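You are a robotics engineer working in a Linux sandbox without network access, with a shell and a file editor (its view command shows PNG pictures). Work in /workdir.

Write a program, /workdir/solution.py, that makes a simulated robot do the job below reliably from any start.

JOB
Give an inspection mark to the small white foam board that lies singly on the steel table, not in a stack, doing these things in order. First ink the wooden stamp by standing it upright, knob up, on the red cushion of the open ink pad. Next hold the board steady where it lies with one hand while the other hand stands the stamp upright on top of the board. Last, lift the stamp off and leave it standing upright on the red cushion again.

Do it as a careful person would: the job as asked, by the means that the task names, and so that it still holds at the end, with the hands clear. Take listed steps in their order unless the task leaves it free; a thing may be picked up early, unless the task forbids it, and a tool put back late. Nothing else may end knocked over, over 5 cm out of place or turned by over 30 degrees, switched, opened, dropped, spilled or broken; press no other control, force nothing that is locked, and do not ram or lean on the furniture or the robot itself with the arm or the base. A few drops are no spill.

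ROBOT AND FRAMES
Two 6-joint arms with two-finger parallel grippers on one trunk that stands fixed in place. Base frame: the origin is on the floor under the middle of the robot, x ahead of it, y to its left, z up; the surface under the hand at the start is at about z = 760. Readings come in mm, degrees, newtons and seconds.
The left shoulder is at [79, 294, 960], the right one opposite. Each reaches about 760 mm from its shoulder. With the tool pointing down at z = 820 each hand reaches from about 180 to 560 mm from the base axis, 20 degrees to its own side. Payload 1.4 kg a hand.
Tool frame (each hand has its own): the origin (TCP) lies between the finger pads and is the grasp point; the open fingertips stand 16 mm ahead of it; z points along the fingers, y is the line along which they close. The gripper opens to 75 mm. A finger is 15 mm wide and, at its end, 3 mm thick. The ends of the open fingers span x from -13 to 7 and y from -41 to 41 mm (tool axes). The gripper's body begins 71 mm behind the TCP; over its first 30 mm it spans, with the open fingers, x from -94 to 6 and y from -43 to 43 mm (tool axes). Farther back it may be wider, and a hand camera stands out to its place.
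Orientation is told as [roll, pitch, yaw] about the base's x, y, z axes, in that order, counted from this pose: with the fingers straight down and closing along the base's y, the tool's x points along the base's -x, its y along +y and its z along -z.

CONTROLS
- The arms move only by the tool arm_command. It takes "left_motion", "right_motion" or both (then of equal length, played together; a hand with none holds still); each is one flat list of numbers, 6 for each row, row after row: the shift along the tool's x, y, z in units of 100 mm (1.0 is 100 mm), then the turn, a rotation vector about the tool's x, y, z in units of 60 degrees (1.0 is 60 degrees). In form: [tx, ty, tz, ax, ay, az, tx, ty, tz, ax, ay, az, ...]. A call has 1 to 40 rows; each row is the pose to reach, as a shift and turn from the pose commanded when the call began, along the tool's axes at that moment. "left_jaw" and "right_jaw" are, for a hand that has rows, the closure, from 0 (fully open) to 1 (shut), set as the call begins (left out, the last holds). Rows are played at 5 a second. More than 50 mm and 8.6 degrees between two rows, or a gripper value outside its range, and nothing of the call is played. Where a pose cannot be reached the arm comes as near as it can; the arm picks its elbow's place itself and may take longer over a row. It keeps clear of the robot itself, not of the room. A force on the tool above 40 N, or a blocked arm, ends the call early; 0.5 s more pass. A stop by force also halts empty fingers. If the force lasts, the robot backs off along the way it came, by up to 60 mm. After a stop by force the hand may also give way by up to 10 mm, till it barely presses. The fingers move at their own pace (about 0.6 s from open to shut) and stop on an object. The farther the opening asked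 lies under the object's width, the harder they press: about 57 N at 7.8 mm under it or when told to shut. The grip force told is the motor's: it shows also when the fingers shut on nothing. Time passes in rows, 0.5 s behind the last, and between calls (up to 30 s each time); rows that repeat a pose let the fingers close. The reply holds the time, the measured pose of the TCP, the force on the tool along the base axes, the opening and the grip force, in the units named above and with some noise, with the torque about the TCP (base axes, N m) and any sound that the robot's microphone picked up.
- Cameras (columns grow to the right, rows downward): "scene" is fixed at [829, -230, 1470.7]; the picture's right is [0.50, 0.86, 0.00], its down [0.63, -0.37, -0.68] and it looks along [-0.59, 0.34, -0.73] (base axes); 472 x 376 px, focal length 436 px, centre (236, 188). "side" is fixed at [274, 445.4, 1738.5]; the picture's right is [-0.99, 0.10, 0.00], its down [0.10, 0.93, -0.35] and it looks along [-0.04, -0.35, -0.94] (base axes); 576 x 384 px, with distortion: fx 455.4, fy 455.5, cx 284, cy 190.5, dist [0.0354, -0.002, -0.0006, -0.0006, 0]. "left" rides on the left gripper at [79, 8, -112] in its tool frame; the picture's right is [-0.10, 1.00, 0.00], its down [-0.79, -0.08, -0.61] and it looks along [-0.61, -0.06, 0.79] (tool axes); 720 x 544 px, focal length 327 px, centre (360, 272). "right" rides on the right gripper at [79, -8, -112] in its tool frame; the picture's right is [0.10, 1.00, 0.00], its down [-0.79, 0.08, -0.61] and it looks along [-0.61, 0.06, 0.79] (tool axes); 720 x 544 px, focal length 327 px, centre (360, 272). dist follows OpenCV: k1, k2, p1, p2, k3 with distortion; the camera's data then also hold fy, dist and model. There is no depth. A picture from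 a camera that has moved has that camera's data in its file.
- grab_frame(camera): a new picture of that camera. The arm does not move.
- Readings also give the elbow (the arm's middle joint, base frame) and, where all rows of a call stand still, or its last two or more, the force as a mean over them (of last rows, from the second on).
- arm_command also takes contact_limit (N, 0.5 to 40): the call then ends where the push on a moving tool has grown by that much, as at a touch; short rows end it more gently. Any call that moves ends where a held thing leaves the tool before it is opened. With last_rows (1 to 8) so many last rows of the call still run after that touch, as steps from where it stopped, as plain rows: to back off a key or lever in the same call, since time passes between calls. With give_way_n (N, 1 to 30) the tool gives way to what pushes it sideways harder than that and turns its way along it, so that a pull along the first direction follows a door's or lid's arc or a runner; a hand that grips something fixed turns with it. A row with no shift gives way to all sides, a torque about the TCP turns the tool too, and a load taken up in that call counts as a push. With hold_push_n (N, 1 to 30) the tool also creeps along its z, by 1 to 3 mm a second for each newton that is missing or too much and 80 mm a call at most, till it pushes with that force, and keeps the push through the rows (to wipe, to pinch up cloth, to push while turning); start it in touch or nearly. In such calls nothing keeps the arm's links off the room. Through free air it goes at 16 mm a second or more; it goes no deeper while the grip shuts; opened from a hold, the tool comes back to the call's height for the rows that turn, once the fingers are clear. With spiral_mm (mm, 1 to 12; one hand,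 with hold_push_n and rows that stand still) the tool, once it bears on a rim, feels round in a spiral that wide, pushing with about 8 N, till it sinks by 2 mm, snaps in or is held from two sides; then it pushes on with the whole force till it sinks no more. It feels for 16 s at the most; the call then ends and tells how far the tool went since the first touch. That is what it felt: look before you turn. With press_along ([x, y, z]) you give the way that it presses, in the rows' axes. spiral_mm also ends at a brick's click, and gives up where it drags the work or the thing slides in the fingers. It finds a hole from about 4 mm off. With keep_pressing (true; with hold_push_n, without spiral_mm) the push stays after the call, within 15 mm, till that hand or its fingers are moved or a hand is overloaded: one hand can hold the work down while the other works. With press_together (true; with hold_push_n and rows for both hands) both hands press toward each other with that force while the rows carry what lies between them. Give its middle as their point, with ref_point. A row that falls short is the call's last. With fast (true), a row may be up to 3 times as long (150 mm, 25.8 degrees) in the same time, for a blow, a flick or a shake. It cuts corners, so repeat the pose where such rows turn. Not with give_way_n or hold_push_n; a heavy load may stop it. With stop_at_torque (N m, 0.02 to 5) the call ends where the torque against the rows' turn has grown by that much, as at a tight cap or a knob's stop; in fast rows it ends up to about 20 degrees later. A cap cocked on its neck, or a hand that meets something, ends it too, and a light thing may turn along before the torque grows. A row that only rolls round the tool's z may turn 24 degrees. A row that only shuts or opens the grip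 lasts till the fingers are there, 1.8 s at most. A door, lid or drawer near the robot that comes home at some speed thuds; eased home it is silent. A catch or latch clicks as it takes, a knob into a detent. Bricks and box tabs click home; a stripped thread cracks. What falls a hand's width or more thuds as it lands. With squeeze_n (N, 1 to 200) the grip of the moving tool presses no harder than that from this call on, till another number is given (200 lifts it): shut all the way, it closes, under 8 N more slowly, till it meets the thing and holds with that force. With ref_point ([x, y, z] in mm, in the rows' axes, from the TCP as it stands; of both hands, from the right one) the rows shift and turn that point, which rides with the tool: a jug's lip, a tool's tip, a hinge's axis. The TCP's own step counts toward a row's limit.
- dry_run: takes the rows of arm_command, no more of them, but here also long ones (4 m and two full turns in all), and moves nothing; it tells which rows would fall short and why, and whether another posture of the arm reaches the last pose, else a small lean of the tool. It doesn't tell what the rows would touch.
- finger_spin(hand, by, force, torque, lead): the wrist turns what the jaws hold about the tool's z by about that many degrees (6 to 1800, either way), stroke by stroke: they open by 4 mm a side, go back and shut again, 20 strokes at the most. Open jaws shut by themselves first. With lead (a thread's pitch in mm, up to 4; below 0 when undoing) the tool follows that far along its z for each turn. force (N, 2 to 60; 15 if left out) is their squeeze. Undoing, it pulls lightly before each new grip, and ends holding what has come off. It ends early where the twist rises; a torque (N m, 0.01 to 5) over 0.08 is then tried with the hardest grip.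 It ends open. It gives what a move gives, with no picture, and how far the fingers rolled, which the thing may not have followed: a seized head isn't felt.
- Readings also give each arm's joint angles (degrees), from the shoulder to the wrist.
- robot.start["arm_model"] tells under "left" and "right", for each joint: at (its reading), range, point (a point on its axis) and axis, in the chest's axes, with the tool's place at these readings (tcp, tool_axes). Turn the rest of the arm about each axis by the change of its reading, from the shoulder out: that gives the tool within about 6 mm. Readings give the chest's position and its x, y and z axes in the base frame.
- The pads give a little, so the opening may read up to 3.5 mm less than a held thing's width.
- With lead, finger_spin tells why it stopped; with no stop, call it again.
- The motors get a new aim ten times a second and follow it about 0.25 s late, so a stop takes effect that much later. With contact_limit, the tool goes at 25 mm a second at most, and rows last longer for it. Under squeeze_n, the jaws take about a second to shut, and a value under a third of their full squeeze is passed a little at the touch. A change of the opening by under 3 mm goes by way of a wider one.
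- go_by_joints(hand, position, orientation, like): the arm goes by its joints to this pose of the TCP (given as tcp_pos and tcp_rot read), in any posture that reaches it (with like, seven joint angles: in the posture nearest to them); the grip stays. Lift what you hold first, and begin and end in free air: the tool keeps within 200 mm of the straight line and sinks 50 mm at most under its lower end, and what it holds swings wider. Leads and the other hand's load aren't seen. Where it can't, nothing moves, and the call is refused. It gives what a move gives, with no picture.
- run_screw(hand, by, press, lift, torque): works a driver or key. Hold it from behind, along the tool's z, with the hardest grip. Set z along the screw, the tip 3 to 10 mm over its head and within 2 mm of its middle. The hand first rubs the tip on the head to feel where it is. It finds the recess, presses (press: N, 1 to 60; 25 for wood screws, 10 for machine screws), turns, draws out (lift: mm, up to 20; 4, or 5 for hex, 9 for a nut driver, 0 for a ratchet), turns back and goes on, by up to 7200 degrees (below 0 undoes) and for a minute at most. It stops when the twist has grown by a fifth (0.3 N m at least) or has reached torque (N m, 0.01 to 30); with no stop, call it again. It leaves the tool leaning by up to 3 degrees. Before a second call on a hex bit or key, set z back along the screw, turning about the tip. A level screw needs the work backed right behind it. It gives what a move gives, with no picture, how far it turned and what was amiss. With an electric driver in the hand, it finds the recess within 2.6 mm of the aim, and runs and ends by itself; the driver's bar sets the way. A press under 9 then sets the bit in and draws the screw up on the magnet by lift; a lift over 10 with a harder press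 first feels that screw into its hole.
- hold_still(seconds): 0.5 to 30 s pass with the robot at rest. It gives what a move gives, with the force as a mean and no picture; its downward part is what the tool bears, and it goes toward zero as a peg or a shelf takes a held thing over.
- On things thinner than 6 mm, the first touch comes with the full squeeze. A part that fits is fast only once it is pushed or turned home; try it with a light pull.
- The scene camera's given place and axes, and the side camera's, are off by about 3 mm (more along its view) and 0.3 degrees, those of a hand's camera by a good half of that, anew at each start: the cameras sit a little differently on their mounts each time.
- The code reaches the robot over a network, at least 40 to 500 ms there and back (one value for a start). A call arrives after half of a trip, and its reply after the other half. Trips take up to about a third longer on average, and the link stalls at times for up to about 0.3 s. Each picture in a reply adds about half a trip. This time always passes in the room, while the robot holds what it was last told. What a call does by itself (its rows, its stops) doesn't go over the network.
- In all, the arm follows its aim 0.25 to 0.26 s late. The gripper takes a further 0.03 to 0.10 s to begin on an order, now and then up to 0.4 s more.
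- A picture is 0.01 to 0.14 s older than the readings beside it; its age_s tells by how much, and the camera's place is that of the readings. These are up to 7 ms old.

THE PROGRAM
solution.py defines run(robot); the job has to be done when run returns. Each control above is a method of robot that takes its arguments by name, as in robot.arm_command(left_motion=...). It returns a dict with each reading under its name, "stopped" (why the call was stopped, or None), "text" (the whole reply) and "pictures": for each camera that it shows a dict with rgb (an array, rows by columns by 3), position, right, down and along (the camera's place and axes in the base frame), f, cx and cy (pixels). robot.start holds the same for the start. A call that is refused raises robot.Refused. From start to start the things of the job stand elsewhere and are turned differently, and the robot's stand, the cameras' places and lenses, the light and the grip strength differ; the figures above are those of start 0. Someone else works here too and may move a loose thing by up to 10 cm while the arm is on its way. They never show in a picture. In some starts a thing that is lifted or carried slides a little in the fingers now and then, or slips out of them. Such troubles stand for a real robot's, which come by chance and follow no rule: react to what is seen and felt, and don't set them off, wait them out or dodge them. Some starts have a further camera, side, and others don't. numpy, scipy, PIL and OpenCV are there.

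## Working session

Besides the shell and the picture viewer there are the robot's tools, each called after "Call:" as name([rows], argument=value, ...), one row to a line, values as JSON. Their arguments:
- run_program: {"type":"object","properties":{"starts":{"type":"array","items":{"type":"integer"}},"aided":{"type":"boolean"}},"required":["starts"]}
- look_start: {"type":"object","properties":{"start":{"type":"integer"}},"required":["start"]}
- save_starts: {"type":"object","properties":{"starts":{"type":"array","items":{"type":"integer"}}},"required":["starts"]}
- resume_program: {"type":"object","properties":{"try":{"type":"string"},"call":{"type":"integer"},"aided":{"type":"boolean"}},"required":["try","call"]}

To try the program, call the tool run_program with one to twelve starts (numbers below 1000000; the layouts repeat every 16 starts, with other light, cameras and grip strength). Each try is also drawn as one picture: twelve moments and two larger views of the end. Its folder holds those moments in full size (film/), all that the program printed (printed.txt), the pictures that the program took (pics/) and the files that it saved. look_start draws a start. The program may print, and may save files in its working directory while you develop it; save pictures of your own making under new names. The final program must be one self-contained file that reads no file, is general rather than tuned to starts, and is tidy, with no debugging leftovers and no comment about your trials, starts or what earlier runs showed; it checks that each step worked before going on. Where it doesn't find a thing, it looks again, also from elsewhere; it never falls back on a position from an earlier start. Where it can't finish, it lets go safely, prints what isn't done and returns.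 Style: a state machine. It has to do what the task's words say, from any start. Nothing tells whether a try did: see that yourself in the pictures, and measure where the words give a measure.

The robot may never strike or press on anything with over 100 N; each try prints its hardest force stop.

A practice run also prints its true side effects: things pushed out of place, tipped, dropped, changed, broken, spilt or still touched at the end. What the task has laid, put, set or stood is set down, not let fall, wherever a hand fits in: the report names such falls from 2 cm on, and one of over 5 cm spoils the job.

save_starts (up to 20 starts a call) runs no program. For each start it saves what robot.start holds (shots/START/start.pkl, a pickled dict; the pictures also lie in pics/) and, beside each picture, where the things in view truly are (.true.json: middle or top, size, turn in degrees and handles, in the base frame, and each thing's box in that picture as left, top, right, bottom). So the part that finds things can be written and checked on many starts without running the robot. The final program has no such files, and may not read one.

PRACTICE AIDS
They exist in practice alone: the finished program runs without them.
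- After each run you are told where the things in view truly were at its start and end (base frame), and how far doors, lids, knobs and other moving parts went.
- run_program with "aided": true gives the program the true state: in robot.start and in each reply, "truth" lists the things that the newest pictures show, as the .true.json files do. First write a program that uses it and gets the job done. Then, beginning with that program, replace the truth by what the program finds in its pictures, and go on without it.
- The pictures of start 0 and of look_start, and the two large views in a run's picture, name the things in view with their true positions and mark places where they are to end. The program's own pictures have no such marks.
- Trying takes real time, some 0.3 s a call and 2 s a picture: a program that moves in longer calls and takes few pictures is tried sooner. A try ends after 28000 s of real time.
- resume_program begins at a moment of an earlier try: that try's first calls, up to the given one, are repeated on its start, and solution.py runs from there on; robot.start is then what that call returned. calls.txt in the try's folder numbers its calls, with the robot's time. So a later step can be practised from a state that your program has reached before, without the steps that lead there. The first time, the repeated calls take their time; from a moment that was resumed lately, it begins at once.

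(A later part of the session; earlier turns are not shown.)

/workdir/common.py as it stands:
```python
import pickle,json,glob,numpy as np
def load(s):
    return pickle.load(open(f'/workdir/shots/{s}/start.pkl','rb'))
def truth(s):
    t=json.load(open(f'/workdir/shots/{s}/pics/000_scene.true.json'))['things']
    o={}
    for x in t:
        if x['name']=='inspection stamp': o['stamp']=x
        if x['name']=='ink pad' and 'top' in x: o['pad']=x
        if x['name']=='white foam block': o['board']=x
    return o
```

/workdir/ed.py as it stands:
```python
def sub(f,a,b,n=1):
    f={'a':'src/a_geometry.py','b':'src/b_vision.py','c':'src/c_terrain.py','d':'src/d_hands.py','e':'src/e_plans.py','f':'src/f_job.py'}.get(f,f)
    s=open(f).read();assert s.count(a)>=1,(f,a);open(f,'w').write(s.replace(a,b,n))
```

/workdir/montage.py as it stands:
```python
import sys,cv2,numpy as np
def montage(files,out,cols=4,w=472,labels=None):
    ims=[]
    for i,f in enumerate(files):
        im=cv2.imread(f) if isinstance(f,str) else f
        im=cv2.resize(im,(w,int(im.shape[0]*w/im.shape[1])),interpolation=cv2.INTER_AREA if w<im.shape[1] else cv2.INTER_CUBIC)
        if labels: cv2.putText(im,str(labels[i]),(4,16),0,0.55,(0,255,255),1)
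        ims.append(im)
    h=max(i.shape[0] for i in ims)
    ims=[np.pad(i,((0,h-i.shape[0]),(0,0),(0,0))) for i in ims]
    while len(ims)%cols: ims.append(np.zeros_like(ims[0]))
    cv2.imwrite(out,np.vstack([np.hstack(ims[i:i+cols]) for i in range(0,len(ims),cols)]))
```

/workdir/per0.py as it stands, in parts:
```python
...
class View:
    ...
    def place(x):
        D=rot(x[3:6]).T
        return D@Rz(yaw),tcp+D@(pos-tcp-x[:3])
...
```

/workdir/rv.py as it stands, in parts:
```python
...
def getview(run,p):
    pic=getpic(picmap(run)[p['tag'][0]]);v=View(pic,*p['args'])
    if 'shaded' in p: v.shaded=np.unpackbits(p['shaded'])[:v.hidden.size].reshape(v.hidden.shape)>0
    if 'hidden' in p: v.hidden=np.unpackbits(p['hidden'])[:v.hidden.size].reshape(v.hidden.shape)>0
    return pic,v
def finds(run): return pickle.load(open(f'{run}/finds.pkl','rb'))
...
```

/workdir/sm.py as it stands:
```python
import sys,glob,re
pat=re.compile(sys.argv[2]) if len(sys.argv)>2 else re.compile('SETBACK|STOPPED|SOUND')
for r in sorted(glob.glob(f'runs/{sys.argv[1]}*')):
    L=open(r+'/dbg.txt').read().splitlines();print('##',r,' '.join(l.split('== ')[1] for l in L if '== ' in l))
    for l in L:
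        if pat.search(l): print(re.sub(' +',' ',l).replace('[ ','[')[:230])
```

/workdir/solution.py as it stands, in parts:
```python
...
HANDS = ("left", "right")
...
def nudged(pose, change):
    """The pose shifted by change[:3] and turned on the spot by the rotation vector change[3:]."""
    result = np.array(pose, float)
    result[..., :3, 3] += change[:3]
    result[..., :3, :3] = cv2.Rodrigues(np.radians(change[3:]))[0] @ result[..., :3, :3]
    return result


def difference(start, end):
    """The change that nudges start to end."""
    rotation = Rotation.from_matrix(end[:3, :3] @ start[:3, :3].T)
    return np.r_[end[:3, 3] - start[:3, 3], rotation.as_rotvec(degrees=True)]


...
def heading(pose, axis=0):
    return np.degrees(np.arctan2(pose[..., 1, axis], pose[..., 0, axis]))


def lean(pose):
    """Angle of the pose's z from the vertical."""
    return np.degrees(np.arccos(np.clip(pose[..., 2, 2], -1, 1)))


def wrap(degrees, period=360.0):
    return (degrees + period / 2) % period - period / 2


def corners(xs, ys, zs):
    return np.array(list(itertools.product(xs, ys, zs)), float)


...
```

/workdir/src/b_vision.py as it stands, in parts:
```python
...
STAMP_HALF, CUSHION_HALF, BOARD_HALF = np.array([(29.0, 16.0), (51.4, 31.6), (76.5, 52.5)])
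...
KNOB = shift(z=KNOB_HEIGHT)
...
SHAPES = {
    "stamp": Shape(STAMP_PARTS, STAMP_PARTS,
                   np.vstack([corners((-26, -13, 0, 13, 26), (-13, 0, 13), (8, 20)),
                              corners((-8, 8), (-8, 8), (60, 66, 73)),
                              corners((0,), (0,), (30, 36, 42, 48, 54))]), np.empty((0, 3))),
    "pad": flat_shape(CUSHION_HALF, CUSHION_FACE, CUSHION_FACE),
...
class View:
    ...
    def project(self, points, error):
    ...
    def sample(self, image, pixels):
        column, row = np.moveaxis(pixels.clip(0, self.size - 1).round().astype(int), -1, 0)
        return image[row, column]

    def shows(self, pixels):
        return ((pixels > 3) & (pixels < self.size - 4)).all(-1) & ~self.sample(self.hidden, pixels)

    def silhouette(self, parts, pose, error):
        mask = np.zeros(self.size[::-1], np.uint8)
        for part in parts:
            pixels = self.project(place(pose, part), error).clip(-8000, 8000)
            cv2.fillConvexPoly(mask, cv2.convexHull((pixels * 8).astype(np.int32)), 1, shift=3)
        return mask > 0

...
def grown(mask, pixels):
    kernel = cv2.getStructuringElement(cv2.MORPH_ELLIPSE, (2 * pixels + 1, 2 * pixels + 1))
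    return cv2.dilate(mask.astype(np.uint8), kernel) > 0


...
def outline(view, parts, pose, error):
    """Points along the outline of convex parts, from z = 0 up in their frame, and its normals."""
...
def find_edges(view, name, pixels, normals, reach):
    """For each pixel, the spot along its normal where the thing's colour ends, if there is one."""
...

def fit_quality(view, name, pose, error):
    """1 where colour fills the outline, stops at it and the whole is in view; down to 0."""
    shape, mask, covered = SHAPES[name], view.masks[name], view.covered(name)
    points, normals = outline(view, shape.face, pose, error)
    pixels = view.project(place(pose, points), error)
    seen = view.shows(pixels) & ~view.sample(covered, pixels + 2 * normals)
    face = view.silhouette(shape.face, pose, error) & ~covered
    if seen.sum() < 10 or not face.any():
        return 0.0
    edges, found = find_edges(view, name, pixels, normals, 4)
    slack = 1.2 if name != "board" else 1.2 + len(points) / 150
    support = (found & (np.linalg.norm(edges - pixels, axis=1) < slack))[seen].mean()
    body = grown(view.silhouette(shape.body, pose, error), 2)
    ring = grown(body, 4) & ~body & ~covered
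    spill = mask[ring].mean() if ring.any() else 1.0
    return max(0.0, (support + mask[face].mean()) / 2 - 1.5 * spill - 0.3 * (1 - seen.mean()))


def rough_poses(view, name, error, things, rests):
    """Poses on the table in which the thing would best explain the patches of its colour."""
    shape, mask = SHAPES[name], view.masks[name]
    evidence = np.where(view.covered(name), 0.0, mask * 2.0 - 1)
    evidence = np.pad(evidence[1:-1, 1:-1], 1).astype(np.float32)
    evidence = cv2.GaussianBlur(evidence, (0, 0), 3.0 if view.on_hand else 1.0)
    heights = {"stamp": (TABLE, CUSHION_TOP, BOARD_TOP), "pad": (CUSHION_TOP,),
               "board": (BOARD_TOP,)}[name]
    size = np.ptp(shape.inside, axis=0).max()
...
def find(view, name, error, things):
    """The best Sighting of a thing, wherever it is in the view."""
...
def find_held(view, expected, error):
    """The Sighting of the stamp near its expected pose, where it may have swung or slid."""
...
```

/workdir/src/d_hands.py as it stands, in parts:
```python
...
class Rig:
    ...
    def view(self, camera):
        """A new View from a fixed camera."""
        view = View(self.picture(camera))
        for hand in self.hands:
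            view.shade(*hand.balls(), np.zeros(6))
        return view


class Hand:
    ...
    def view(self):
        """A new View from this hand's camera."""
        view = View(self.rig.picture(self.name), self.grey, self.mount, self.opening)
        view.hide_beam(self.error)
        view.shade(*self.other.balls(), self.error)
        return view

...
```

```bash
cd /workdir && cat > t_slide.py <<'EOF'
import glob,pickle,sys
from dev import *
np.set_printoptions(precision=1,suppress=True,linewidth=200,floatmode='fixed',sign=' ')
for r in sorted(sum((glob.glob(f'runs/{p}*') for p in sys.argv[1:]),[])):
    try: P=pickle.load(open(r+'/finds.pkl','rb'))
    except Exception: continue
    out=[]
    for p in P:
        if p['kind']=='held' and p['result'][0] is not None:
            d=difference(p['expected']@KNOB,p['result'][0]@KNOB)
            if np.linalg.norm(d[:3])>3.5 or np.linalg.norm(d[3:])>6 or p['result'][2]<0.72: out.append(f"{p['tag'][0]}:q{p['result'][2]:.2f} {d}")
    print(r[5:],*out,sep='  ')
EOF
python t_slide.py 012 013 014 017
```

```text
012_start0
012_start1  45:q0.85 [-2.1 -2.5  1.4  1.6 -1.1  0.3]  60:q0.85 [-2.7 -2.8  1.7  2.6 -1.9  0.2]
012_start2  65:q0.90 [-0.8 -3.9  0.9  2.8 -0.5 -0.2]
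012_start3
012_start4  55:q0.74 [-4.8  1.6 -1.8 -1.5 -4.3 -0.5]  60:q0.70 [-3.9  2.8  0.2 -2.4 -3.5  0.5]  62:q0.72 [-0.7  0.1  0.5 -0.0  0.1 -0.4]
012_start5
013_start10  45:q0.69 [-0.1  0.0  1.4  0.1  0.6 -0.5]  47:q0.71 [-0.2 -0.9 -0.8  0.2 -1.9 -1.6]  51:q0.71 [ 0.2  0.1  0.2 -0.6  0.2 -0.4]  62:q0.69 [-0.8  1.5 -0.5 -0.2  0.0  0.5]  64:q0.67 [ 0.1  0.9  0.7 -0.4  0.5 -0.3]  67:q0.68 [ 0.1 -0.4 -0.6  0.2  0.5  0.5]
013_start11  64:q0.71 [-0.8 -0.0  0.0  0.6 -1.4  0.1]  66:q0.72 [ 0.4 -0.6 -0.0  0.6 -0.2  0.4]  73:q0.72 [ 0.1  0.1  0.4  0.2  0.2 -0.2]  82:q0.71 [ 1.2  0.2 -1.5 -0.2  0.0  0.4]  90:q0.71 [ 1.4 -1.5 -1.1  1.0  1.4  0.0]  93:q0.84 [-1.6  4.6  1.3 -3.6 -1.1 -1.5]
013_start12  17:q0.71 [ 0.0  0.6  0.2  0.1  0.2  0.2]  21:q0.71 [-0.5 -0.5  0.3  0.2 -0.4  0.1]  56:q0.71 [ 0.2 -1.0 -0.1  0.9  0.3 -0.7]  65:q0.72 [ 0.4 -1.9  0.3  2.1 -0.1 -0.5]
013_start13  15:q0.70 [ 1.5 -0.9  1.6  1.2  1.8  0.5]  20:q0.65 [ 0.6 -0.1 -0.1 -0.0  2.9 -0.2]  55:q0.68 [ 0.7  0.4 -0.3  0.2  0.2  0.2]  69:q0.72 [ 0.1 -0.2  0.3 -0.1  0.4  0.2]
013_start14  64:q0.90 [ 1.0  3.0 -2.1 -2.7  0.8  0.1]  126:q0.80 [ 0.4  5.4 -0.4 -2.9  0.2  0.9]  132:q0.85 [-1.2  5.7  3.1 -4.5 -1.6 -0.4]
013_start15
013_start16  16:q0.81 [ 2.9 -1.4  1.7  1.5  1.4  0.0]
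013_start7  65:q0.79 [-0.7  3.3 -2.5 -2.8 -0.7 -0.1]  73:q0.71 [-3.0 -0.7  1.0  0.0 -3.2 -0.2]
013_start8
013_start9  16:q0.67 [ 2.0 -0.8 -0.9 -0.0  1.7  0.3]  18:q0.70 [-0.2  0.5 -0.1 -0.6 -0.4  0.3]  24:q0.70 [-0.0  0.2 -0.1  0.4  0.3 -0.2]  63:q0.70 [-0.1  1.0  0.2  1.4 -0.1  1.5]  68:q0.70 [ 0.1 -0.1 -0.1  0.5  1.3  0.1]
014_start11
014_start14
017_start17  46:q0.85 [ 0.6 -1.5 -3.2  0.4 -0.0  0.8]
017_start18  43:q0.64 [ 5.6 -2.1 -4.5 -0.2  3.8 -1.9]  45:q0.63 [-0.3 -0.1  0.3  0.7  0.6 -0.1]  52:q0.65 [ 0.1 -0.3  0.3 -0.1 -0.1 -0.2]  60:q0.58 [-0.0  3.1 -3.5 -4.3 -3.1 -2.4]  62:q0.67 [-0.3 -1.2  1.3  1.6  0.7  0.3]  67:q0.61 [ 0.8  1.0 -1.4 -1.2 -0.2 -0.3]
017_start19
017_start20  15:q0.71 [ 0.9 -1.7 -2.1  2.0  1.2  0.5]  17:q0.72 [-0.4  0.1  0.2 -0.1  0.1  0.0]  24:q0.69 [ 0.8  0.0  0.1 -0.1  0.2  0.0]  55:q0.72 [-0.3 -1.3  0.6  0.8 -0.2 -0.3]  57:q0.71 [ 0.0 -0.3 -0.8 -0.4 -0.4 -0.3]  66:q0.75 [-6.0  1.4 -2.0 -0.7 -5.4  0.2]  71:q0.73 [ 1.1 -1.4  3.0 -1.1  1.5 -0.2]  73:q0.72 [-0.6  0.8  0.2 -0.2  0.6  0.1]  76:q0.70 [-0.3 -0.3  0.2  0.1  0.2 -0.0]
017_start21
017_start22  49:q0.71 [-0.0  0.5  1.5 -1.3 -0.1 -0.4]  51:q0.69 [ 0.3  0.4 -0.4 -0.0  0.2  0.3]  55:q0.69 [ 1.2 -0.1 -0.9 -0.1  0.0 -0.4]  63:q0.69 [ 0.9  1.6  1.3 -0.1  0.2  0.3]  65:q0.69 [-0.9 -0.3  0.6  0.0 -0.2 -0.3]  68:q0.68 [-0.6 -0.2  0.6 -2.5  2.3 -0.6]
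017_start23
017_start24  21:q0.72 [ 0.0 -0.0  0.3 -0.1  0.1 -0.4]
```

```bash
cd /workdir && python rv.py 017_start18 41 43 45 52 60 67 2>&1 | tail -3 || true; python sm.py 017_start18 'find|held' | sed -n 12,26p
```

```text
    ps=[p for p in P if p['tag'][0]==c];pic,v=getview(run,ps[-1])
                                                          ~~^^^^
IndexError: list index out of range
[23 t 49] held (23, 'left') q0.98 [452.8 220.4 774.0] yaw 173 lean 0.6 d [-0.2 0.1 0.2 0.2 0.1 0.0] | true [451.0, 218.0, 812.0] yaw 174.0 tilt 0 foot 774.0
[27 t 65] find (27, 'right') board q0.94 [499.9 17.8 794.2] yaw 95 lean 0.3 err [0.8 -0.1 -7.5 -3.2 0.8 -0.3] 0.1s | true [501.0, 18.0, 777.0] yaw 95.0 tilt 0 foot 760.0
[30 t 73] find (30, 'right') board q0.95 [499.7 18.5 794.3] yaw 95 lean 0.1 err [0.9 -0.4 -9.3 -3.0 0.9 -0.5] 0.1s | true [501.0, 18.0, 777.0] yaw 95.0 tilt 0 foot 760.0
[37 t 87] find (37, 'left') stamp q0.84 [453.2 218.0 773.9] yaw 173 lean 0.0 err [-2.4 -0.2 7.4 -0.0 0.1 0.5] 1.1s | true [451.0, 218.0, 812.0] yaw 174.0 tilt 0 foot 774.0
[39 t 92] find (39, 'left') stamp q0.86 [453.3 215.5 774.0] yaw 173 lean 0.1 err [-2.5 1.3 6.8 -1.3 0.1 -0.9] 1.0s | true [451.0, 218.0, 812.0] yaw 174.0 tilt 0 foot 774.0
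[43 t 100] held (43, 'left') q0.64 [452.7 213.9 787.1] yaw 172 lean 4.2 d [1.2 -2.3 -4.3 -0.2 3.8 -1.9] | true [450.0, 218.0, 830.0] yaw 174.0 tilt 1 foot 791.0
[45 t 106] held (45, 'left') q0.63 [488.1 42.9 814.0] yaw -175 lean 1.2 d [-0.9 0.7 0.3 0.7 0.6 -0.1] | true [481.0, 45.0, 854.0] yaw -172.0 tilt 3 foot 814.0
[52 t 118] held (52, 'left') q0.65 [491.0 41.1 777.8] yaw -175 lean 0.5 d [0.2 -0.4 0.3 -0.1 -0.1 -0.2] | true [485.0, 43.0, 822.0] yaw -173.0 tilt 5 foot 782.0
[55 t 124] held (55, 'left') q0.85 [489.6 43.3 780.5] yaw -173 lean 0.1 d [-1.8 2.5 2.2 0.3 0.5 2.2] | true [488.0, 43.0, 820.0] yaw -173.0 tilt 0 foot 782.0
[60 t 133] held (60, 'left') q0.58 [493.4 40.9 798.6] yaw -175 lean 5.4 d [3.4 -2.0 -3.2 -4.3 -3.1 -2.4] | true [488.0, 42.0, 838.0] yaw -173.0 tilt 1 foot 800.0
[62 t 139] held (62, 'left') q0.67 [453.4 219.1 795.7] yaw 174 lean 1.2 d [-1.1 0.6 1.3 1.6 0.7 0.3] | true [453.0, 216.0, 836.0] yaw 177.0 tilt 5 foot 796.0
[62 t 139] find (62, 'left') pad q0.88 [452.5 219.5 773.9] yaw 174 lean 0.0 err [-3.7 3.1 4.8 -1.9 0.7 -0.7] 0.2s | true [454.0, 217.0, 774.0] yaw -5.0 tilt None foot 0
[67 t 148] held (67, 'left') q0.61 [453.2 218.8 771.1] yaw 174 lean 1.3 d [1.1 -0.3 -1.4 -1.2 -0.2 -0.3] | true [452.0, 217.0, 814.0] yaw 177.0 tilt 4 foot 774.0
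[70 t 154] held (70, 'left') q0.86 [452.4 220.7 773.1] yaw 175 lean 1.2 d [-2.3 1.8 1.6 0.2 0.7 1.3] | true [452.0, 220.0, 812.0] yaw 177.0 tilt 0 foot 774.0
[77 t 172] find (76, 'scene') board q0.99 [500.8 18.1 794.3] yaw 95 lean 0.1 err 0.1s | true [500.0, 18.0, 777.0] yaw 95.0 tilt 0 foot 760.0
```

```bash
cd /workdir && python rv.py 017_start18 39 43 52 55 60 67
```

```text
(no output)
```

View /workdir/view/m.png

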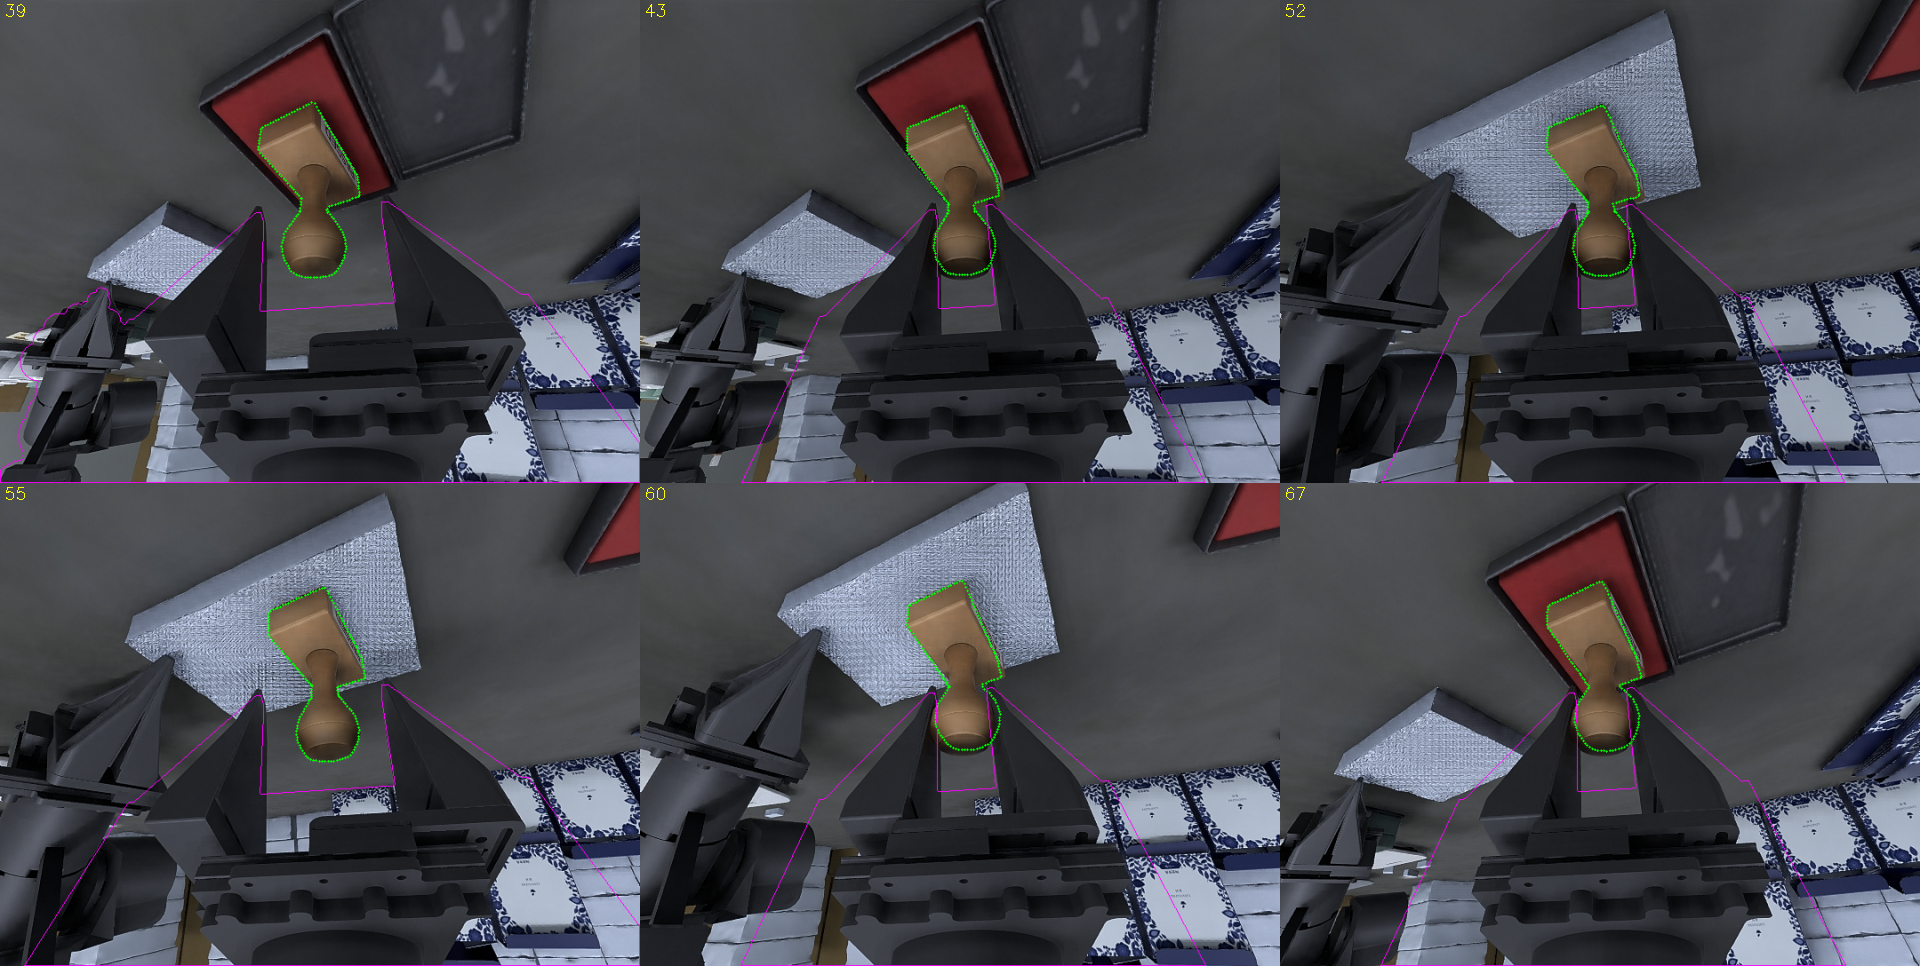

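```bash
cd /workdir && cat dev.py | head -40; python - <<'EOF'
from rv import *
run='runs/017_start18'
P=finds(run);ims=[]
for c in (39,43,55,60):
    p=[p for p in P if p['tag'][0]==c][-1];pic,v=getview(run,p)
    a=pic['rgb'][90:330,270:450,::-1]
    m=(v.masks['stamp'][90:330,270:450,None]*np.array([255,255,255])).astype(np.uint8)
    ims.append(np.vstack([cv2.resize(cv2.convertScaleAbs(a,alpha=1.5),None,fx=2.5,fy=2.5,interpolation=cv2.INTER_CUBIC),cv2.resize(m,None,fx=2.5,fy=2.5,interpolation=cv2.INTER_NEAREST)]))
cv2.imwrite('view/m.png',np.hstack(ims))
EOF
```

```text
import glob
for f in sorted(glob.glob('/workdir/src/*.py')): exec(compile(open(f).read(),f,'exec'))
from common import load,truth
from montage import montage
import pickle,time,kin
np.set_printoptions(precision=1,suppress=True,linewidth=170,floatmode='fixed',sign=' ')
def rd(d,h):
    T=np.eye(4);T[:3,:3]=kin.rpy2R(d[h+'_tcp_rot']);T[:3,3]=d[h+'_tcp_pos'];return T
def tposes(t):
    o={}
    if 'stamp' in t: o['stamp']=shift(*t['stamp']['centre'][:2],t['stamp']['foot_top_z'][0])@turn('z',t['stamp']['yaw'])
    if 'pad' in t: o['pad']=shift(*t['pad']['top'])@turn('z',t['pad']['yaw'])
    if 'board' in t: o['board']=shift(*t['board']['centre'][:2],794)@turn('z',t['board']['yaw'])
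    return o
def overlay(rgb,view,items,k=1,hid=True):
    im=cv2.resize(np.ascontiguousarray(rgb[...,::-1]),None,fx=k,fy=k,interpolation=cv2.INTER_CUBIC)
    for name,s in items:
        if s is None: continue
        P,n=outline(view,SHAPES[name].face,s.pose,s.error)
        for u in view.project(place(s.pose,P),s.error): cv2.circle(im,tuple(((u+.5)*k).clip(-5000,5000).astype(int)),1,(0,255,0),-1)
    if hid: cv2.drawContours(im,cv2.findContours(cv2.resize(view.hidden.astype(np.uint8),None,fx=k,fy=k),cv2.RETR_LIST,cv2.CHAIN_APPROX_NONE)[0],-1,(255,0,255),1)
    return im
```

View /workdir/view/m.png

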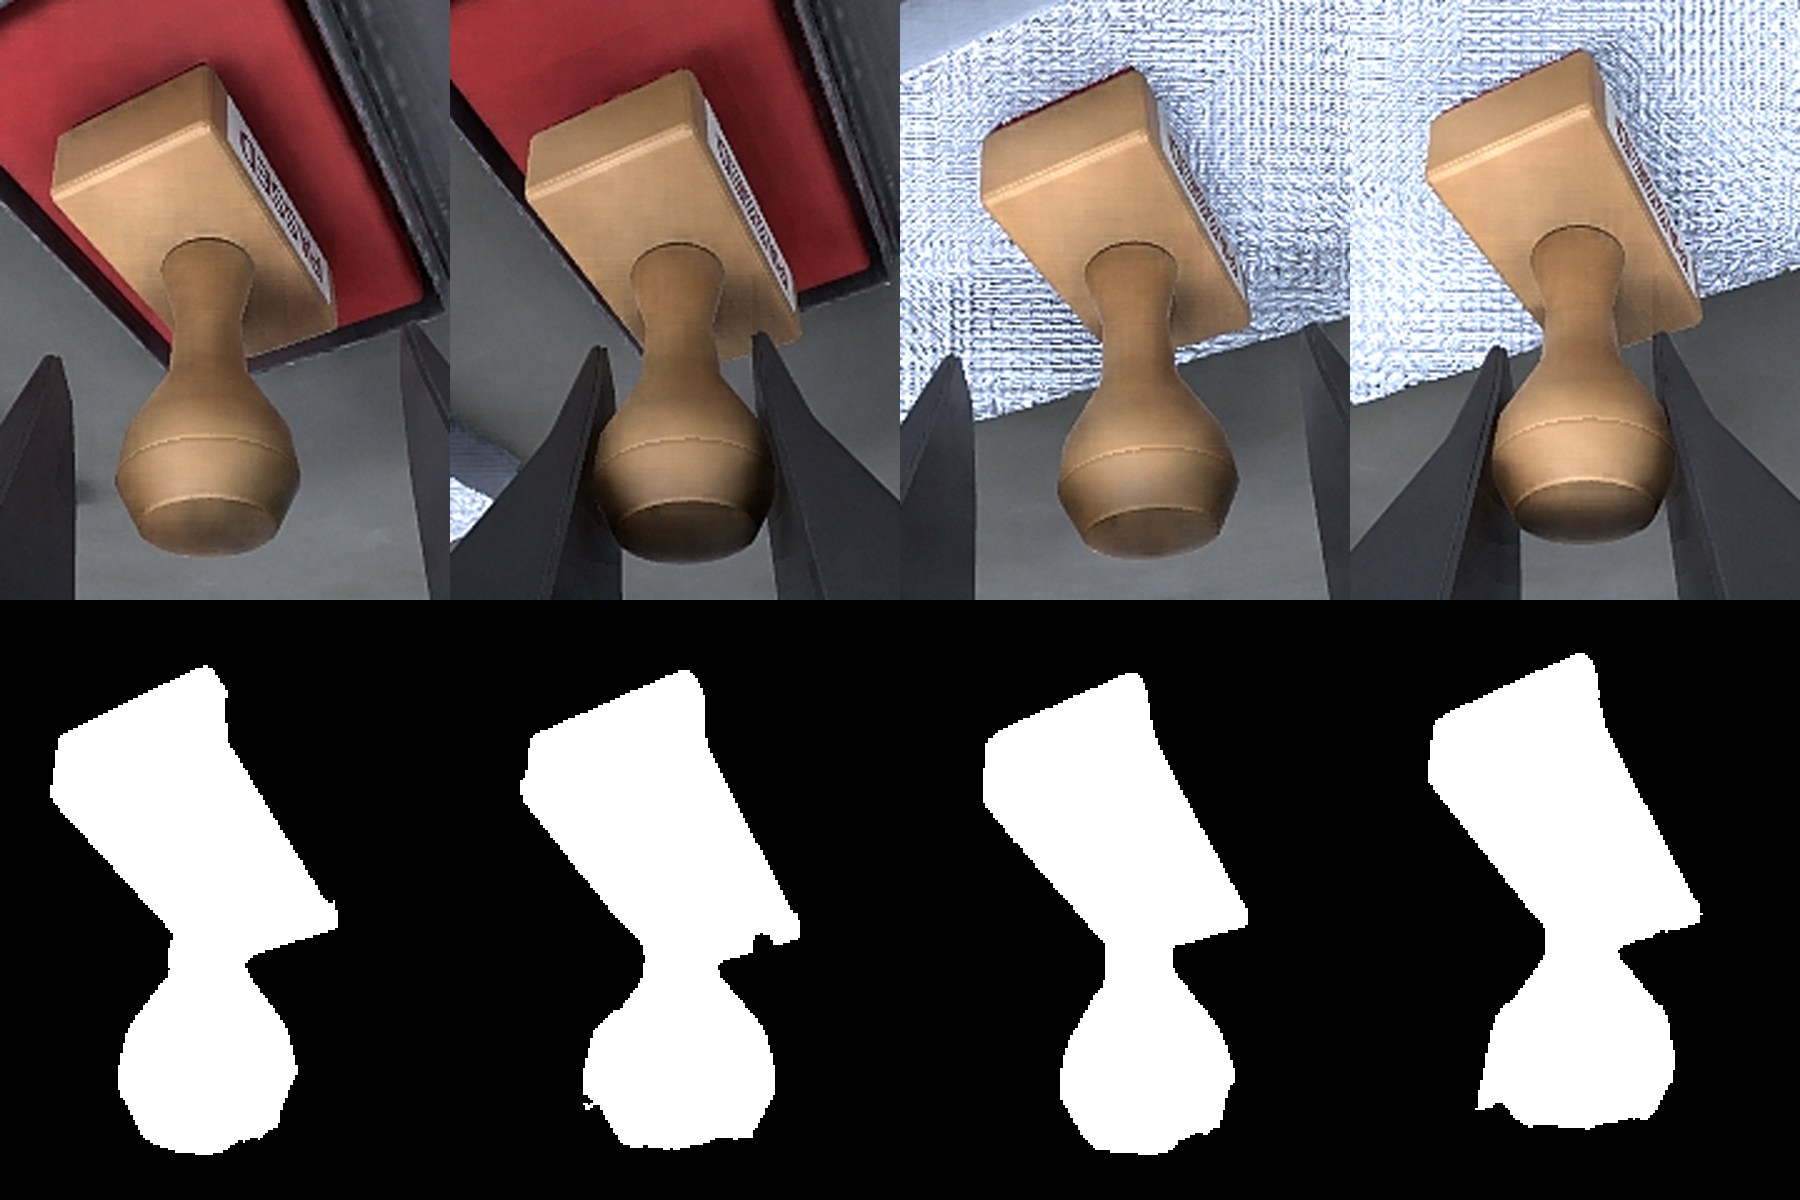

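```bash
cd /workdir && cat > t_held.py <<'EOF'
import sys,os
os.environ['OMP_NUM_THREADS']='1';os.environ['OPENBLAS_NUM_THREADS']='1'
from rv import *
from multiprocessing import Pool
cv2.setNumThreads(1)
def one(run):
    out=[]
    try: P=finds(run)
    except Exception: return out
    for p in P:
        if p['name']!='stamp' or p['tag'] is None or p['tag'][1] not in HANDS or 'stamp' not in p['truth']: continue
        if p['kind']=='held' and 'hidden' not in p: continue
        pic,v=getview(run,p);t=p['truth']['stamp']
        s=find_held(v,p['expected'],p['error']) if p['kind']=='held' else find(v,'stamp',p['error'],p['things'])
        kind=p['kind']+('_grip' if p['args'][2]<40 else '_open')
        c=place(s.pose,np.array([[0,0,38.5]]))[0]-t['centre']
        out.append((kind,run[5:],p['tag'][0],s.quality,lean(s.pose)-t['tilt'],wrap(heading(s.pose)-t['yaw'],180),*c))
    return out
if __name__=='__main__':
    runs=sorted(sum((glob.glob(f'runs/{p}*') for p in sys.argv[1:]),[]))
    R=sum(Pool(os.cpu_count()).map(one,runs),[])
    for k in sorted({r[0] for r in R}):
        S=[r for r in R if r[0]==k];A=np.array([r[3:] for r in S])
        print(k,len(A),'q pct0,5,25,50',np.percentile(A[:,0],[0,5,25,50]).round(2).tolist(),'rms lean,yaw,x,y,z',np.sqrt((A[:,1:]**2).mean(0)).round(2).tolist(),'max',np.abs(A[:,1:]).max(0),'worst',[(S[i][1],S[i][2]) for i in np.argsort(A[:,0])[:3]])
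EOF
nproc; time python t_held.py 012 013 014 017
```

```text
2
find_open 118 q pct0,5,25,50 [0.48, 0.73, 0.83, 0.94] rms lean,yaw,x,y,z [8.83, 7.41, 12.63, 8.56, 2.78] max [  93.9   75.9  132.0   62.9   29.6] worst [('012_start0', 11), ('012_start0', 24), ('012_start0', 31)]
held_grip 190 q pct0,5,25,50 [0.58, 0.68, 0.72, 0.84] rms lean,yaw,x,y,z [1.48, 1.51, 4.64, 7.13, 2.53] max [  4.5   6.5  21.4  26.8  10.6] worst [('017_start18', 60), ('017_start18', 67), ('017_start18', 45)]
held_open 63 q pct0,5,25,50 [0.72, 0.75, 0.81, 0.9] rms lean,yaw,x,y,z [1.83, 0.96, 4.73, 6.37, 1.97] max [  5.2   2.3  20.8  24.7   5.6] worst [('013_start13', 58), ('017_start20', 79), ('017_start20', 66)]
real	2m0.282s
user	3m20.878s
sys	0m1.238s
```

```bash
cd /workdir && python sm.py 012_start0 'find.*stamp' | head -12; ls runs/012_start0/pics | grep png | head -40 | tr '\n' ' '; grep -c grab_frame runs/012_start0/calls.txt; diff -r src src_bak_014 | head -60
```

```text
## runs/012_start0 survey fetch fetch recover survey fetch recover survey fetch recover survey fetch ink hold hold mark put_back survey
[6 t 9] find (5, 'scene') stamp q0.85 [220.8 -31.1 760.0] yaw -2 lean 0.1 err 0.5s | true [221.0, -30.0, 798.0] yaw 1.0 tilt 0 foot 760.0
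[6 t 9] find (6, 'side') stamp q0.78 [216.2 -26.1 760.0] yaw -1 lean 0.0 err 0.7s | true [221.0, -30.0, 798.0] yaw 1.0 tilt 0 foot 760.0
[9 t 19] find (9, 'left') stamp q0.74 [230.1 -40.9 760.3] yaw 4 lean 13.3 err [-0.0 0.0 -0.1 0.3 1.3 -0.0] 0.9s | true [221.0, -30.0, 798.0] yaw 1.0 tilt 0 foot 760.0
[11 t 23] find (11, 'left') stamp q0.48 [232.7 -39.7 759.2] yaw -17 lean 14.1 err [-0.0 0.0 0.4 -0.2 1.0 0.0] 0.7s | true [221.0, -30.0, 798.0] yaw 1.0 tilt 0 foot 760.0
[14 t 29] find (13, 'scene') stamp q0.88 [220.9 -31.1 760.0] yaw -2 lean 0.1 err 0.4s | true [221.0, -30.0, 798.0] yaw 1.0 tilt 0 foot 760.0
[14 t 29] find (14, 'side') stamp q0.78 [216.5 -26.3 760.0] yaw -2 lean 0.0 err 0.7s | true [221.0, -30.0, 798.0] yaw 1.0 tilt 0 foot 760.0
[16 t 37] find (16, 'left') stamp q0.56 [221.0 -33.7 759.9] yaw -2 lean 0.1 err [-0.0 1.5 1.8 2.4 -2.3 1.1] 0.9s | true [221.0, -30.0, 798.0] yaw 1.0 tilt 0 foot 760.0
[18 t 41] find (18, 'left') stamp q0.59 [315.7 -83.8 771.0] yaw 77 lean 93.9 err [-0.0 1.5 4.6 0.6 -7.6 1.1] 0.8s | true [221.0, -30.0, 798.0] yaw 1.0 tilt 0 foot 760.0
[22 t 50] find (21, 'scene') stamp q0.86 [220.9 -31.0 760.0] yaw -2 lean 0.1 err 0.4s | true [221.0, -30.0, 798.0] yaw 1.0 tilt 0 foot 760.0
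[22 t 50] find (22, 'side') stamp q0.89 [216.6 -33.2 759.6] yaw 6 lean 6.8 err 0.5s | true [221.0, -30.0, 798.0] yaw 1.0 tilt 0 foot 760.0
[24 t 57] find (24, 'left') stamp q0.49 [223.6 -35.9 760.0] yaw -6 lean 0.0 err [-0.0 1.5 2.2 2.0 -2.7 1.1] 0.8s | true [221.0, -30.0, 798.0] yaw 1.0 tilt 0 foot 760.0
000_left.png 000_right.png 000_scene.png 000_side.png 006_scene.png 007_side.png 011_left.png 013_left.png 016_scene.png 017_side.png 020_left.png 022_left.png 026_scene.png 027_side.png 030_left.png 033_scene.png 034_side.png 037_left.png 039_left.png 043_left.png 046_left.png 049_left.png 053_left.png 059_right.png 063_right.png 068_right.png 072_right.png 081_left.png 083_left.png 088_left.png 090_left.png 098_left.png 102_left.png 110_left.png 112_left.png 116_left.png 119_left.png 126_scene.png 127_side.png 35
diff -r src/a_geometry.py src_bak_014/a_geometry.py
102d101
< LAG_BUILD_UP = 2.5                                                  # per degree of travel
diff -r src/d_hands.py src_bak_014/d_hands.py
140,141c140,141
<         Each joint is commanded ahead by its lag, which builds up as it moves one way. In free air
<         the lag is measured at the end; on a way into contact, push holds the angles to add by then.
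---
>         Each joint is commanded ahead by its lag. In free air the lag is measured anew at the end;
>         on a way into contact, push holds the angles to add by then.
151a152,153
>         rising = (np.diff(joints, axis=0) > 0).astype(int)
>         commands = joints[1:] + self.lag[rising, range(6)]
153,156d154
<         leads = [joints_for(self.name, self.commanded) - joints[0] - before]
<         for step in np.diff(joints, axis=0):
<             leads.append((leads[-1] + LAG_BUILD_UP * step).clip(*self.lag))
<         commands = joints[1:] + leads[1:]
162,164c160
<         built_up = self.lag == leads[-1]
<         self.lag += 0.35 * built_up * (commands[-1] - self.joints - self.lag)
<         self.lag = self.lag.clip(*np.multiply.outer([[-4, 0.2], [-0.2, 4]], JOINT_DRAG))
---
>         self.lag[rising[-1], range(6)] = (commands[-1] - self.joints).clip(-2, 2)
213c209
<         for tolerance in (2, 2, 2.5, 3, 4, 5):
---
>         for _ in range(4):
215c211
<             if distance < tolerance and angle < tolerance / 2:
---
>             if distance < 2 and angle < 1:
218c214
<         if gap(self.pose, pose)[0] > 7:
---
>         if gap(self.pose, pose)[0] > 6:
```

```bash
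cd /workdir && python - <<'EOF'
from ed import sub
sub('b','''BOARD_FACE, BOARD_BODY =''','''LABEL_HALF, LABEL_TOP = 25.0, 20.0          # a label covers most of one long side of its block
BOARD_FACE, BOARD_BODY =''')
sub('b','''def fit(view, name, start, expected,''','''def by_label(name, points):
    """Whether points of a thing's outline lie where the stamp's label may hide its wood."""
    x, y, z = np.abs(points).T
    return (name == "stamp") & (x < LABEL_HALF + 1) & (y > STAMP_HALF[1] - 2) & (z < LABEL_TOP)


def label_side(view, pose, error):
    """The pixels of the stamp's long side that faces the camera."""
    camera = np.linalg.inv(pose) @ nudged(view.tool, error) @ view.mount
    side = corners((-LABEL_HALF, LABEL_HALF), np.clip([camera[1, 3]], -16, 16), (3, LABEL_TOP))
    return view.silhouette([side], pose, error) & (abs(camera[1, 3]) > STAMP_HALF[1])


def fit(view, name, start, expected,''')
sub('b','''        found &= ~view.sample(covered, edges + 2 * normals)
''','''        found &= ~view.sample(covered, edges + 2 * normals) & ~(by_label(name, points) & (reach > 2))
''')
sub('b','''    support = (found & (np.linalg.norm(edges - pixels, axis=1) < slack))[seen].mean()
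''','''    found &= np.linalg.norm(edges - pixels, axis=1) < slack
    support = found[seen & (found | ~by_label(name, points))].sum() / max(1, (seen & (found | ~by_label(name, points))).sum())
    if name == "stamp":
        face &= mask | ~label_side(view, pose, error)
''')
EOF
sed -i "s/    R=sum(Pool/    runs=[r for r in runs if r!='runs\/012_start0']\n    R=sum(Pool/" t_held.py; time python t_held.py 012 013 014 017
```

```text
find_open 109 q pct0,5,25,50 [0.75, 0.89, 0.94, 0.97] rms lean,yaw,x,y,z [0.12, 1.72, 3.47, 6.4, 0.51] max [  0.3   6.4   8.4  20.1   0.8] worst [('014_start14', 54), ('013_start14', 42), ('013_start16', 12)]
held_grip 190 q pct0,5,25,50 [0.73, 0.81, 0.84, 0.86] rms lean,yaw,x,y,z [1.38, 1.46, 4.61, 7.11, 2.48] max [  4.3   6.5  21.4  26.7  10.6] worst [('017_start18', 43), ('017_start18', 45), ('013_start11', 15)]
held_open 63 q pct0,5,25,50 [0.79, 0.87, 0.91, 0.94] rms lean,yaw,x,y,z [1.79, 0.89, 4.72, 6.36, 1.98] max [  5.2   2.1  20.7  24.6   5.6] worst [('014_start14', 92), ('017_start19', 58), ('013_start13', 58)]
real	0m43.223s
user	1m17.823s
sys	0m1.166s
```

```bash
cd /workdir && python - <<'EOF'
from ed import sub
s=open('src/b_vision.py').read()
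a=s.index('def fit_quality');b=s.index('def rough_poses')
s=s[:a]+'''def fit_quality(view, name, pose, error):
    """1 where colour fills the outline, stops at it and the whole is in view; down to 0."""
    shape, mask, covered = SHAPES[name], view.masks[name], view.covered(name)
    points, normals = outline(view, shape.face, pose, error)
    if len(points) < 10:
        return 0.0
    pixels = view.project(place(pose, points), error)
    seen = view.shows(pixels) & ~view.sample(covered, pixels + 2 * normals)
    edges, found = find_edges(view, name, pixels, normals, 4)
    slack = 1.2 if name != "board" else 1.2 + len(points) / 150
    found &= np.linalg.norm(edges - pixels, axis=1) < slack
    telling = seen & (found | ~by_label(name, points))
    face = view.silhouette(shape.face, pose, error) & ~covered
    if name == "stamp":
        face &= mask | ~label_side(view, pose, error)
    if telling.sum() < 10 or not face.any():
        return 0.0
    body = grown(view.silhouette(shape.body, pose, error), 2)
    ring = grown(body, 4) & ~body & ~covered
    spill = mask[ring].mean() if ring.any() else 1.0
    agreement = (found[telling].mean() + mask[face].mean()) / 2
    return max(0.0, agreement - 1.5 * spill - 0.3 * (1 - seen.mean()))


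'''+s[b:]
open('src/b_vision.py','w').write(s)
EOF
cat t_fixed.py; cat common.py | head -30; cat t_plan.py; ls shots/17 shots/17/pics; python - <<'EOF'
import pickle,glob
for s in range(56):
    d=pickle.load(open(f'/workdir/shots/{s}/start.pkl','rb'))
    if 'side' not in d['pictures']: print(s,end=' ')
EOF
```

```text
from dev import *
import sys
E={}
t0=time.time()
for s in range(int(sys.argv[1]),int(sys.argv[2])):
    d=load(s);T=tposes(truth(s))
    for c in ('scene','side'):
        if c not in d['pictures']: continue
        v=View(d['pictures'][c]);things={}
        for n in ('board','pad','stamp'):
            r=find(v,n,np.zeros(6),things)
            if r is None: print(s,c,n,'none');continue
            things[n]=r.pose;e=difference(T[n],like(r.pose,T[n]));E.setdefault((c,n),[]).append(np.r_[np.hypot(*e[:2]),abs(e[5]),r.quality*100])
            if np.hypot(*e[:2])>14 or abs(e[5])>6 or r.quality<.65: print(s,c,n,e,round(r.quality,2))
for k,v in E.items(): print(k,*np.percentile(v,[5,50,95],axis=0).T)
print(time.time()-t0)
import pickle,json,glob,numpy as np
def load(s):
    return pickle.load(open(f'/workdir/shots/{s}/start.pkl','rb'))
def truth(s):
    t=json.load(open(f'/workdir/shots/{s}/pics/000_scene.true.json'))['things']
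    o={}
    for x in t:
        if x['name']=='inspection stamp': o['stamp']=x
        if x['name']=='ink pad' and 'top' in x: o['pad']=x
        if x['name']=='white foam block': o['board']=x
    return o
from dev import *
import sys
class FakeRobot:
    Refused=ValueError
    def __init__(s,n): s.start=load(n)
def azt(T):
    z=T[:3,2];return np.array([np.degrees(np.arctan2(z[1],z[0])),lean(T@FINGERS_DOWN),np.degrees(np.arcsin(T[2,1])),np.degrees(np.arcsin(T[2,0]))]).round()
if __name__=='__main__':
  for s in range(16):
    rig=Rig(FakeRobot(s));T=tposes(truth(s));cl=clutter_in(View(rig.readings['pictures']['scene']),T)&(CELLS[...,1]<-150)&(CELLS[...,0]>400)
    t0=time.time();out=[]
    for i in range(3):
        ter=Terrain(T,cl,['stamp']);tr,last=plan_transfer(rig.hands,T,ter);out.append(f"{tr.hand.name[0]} c{tr.cost:.1f} {azt(T['stamp']@tr.grip)[:2]}->{azt(tr.goal@tr.grip)[:1]}{'' if last else tr.goal[:2,3]}");T['stamp']=tr.goal
        if last: break
    t1=time.time();m=plan_marking(rig.hands,T,ter,Terrain(T,cl));h=m.stamper.other
    st=m.stamper.balls(m.stamper.joints_to(T['board']@m.mark@m.grip),OPENING);hb=h.balls(h.joints_to(T['board']@m.hold),0)
    print(s,*out,f'{t1-t0:.1f}s |',m.stamper.name[0],round(m.cost,1),azt(T['board']@m.mark@m.grip)[:2],m.mark[:2,3],'hold',place(m.hold,FINGERTIP)[0,:2],azt(T['board']@m.hold),'room',room_between(st,hb).round(),f'{time.time()-t1:.1f}s')
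shots/17:
pics
start.pkl

shots/17/pics:
000_left.json
000_left.png
000_left.true.json
000_right.json
000_right.png
000_right.true.json
000_scene.json
000_scene.png
000_scene.true.json
000_side.json
000_side.png
000_side.true.json
```

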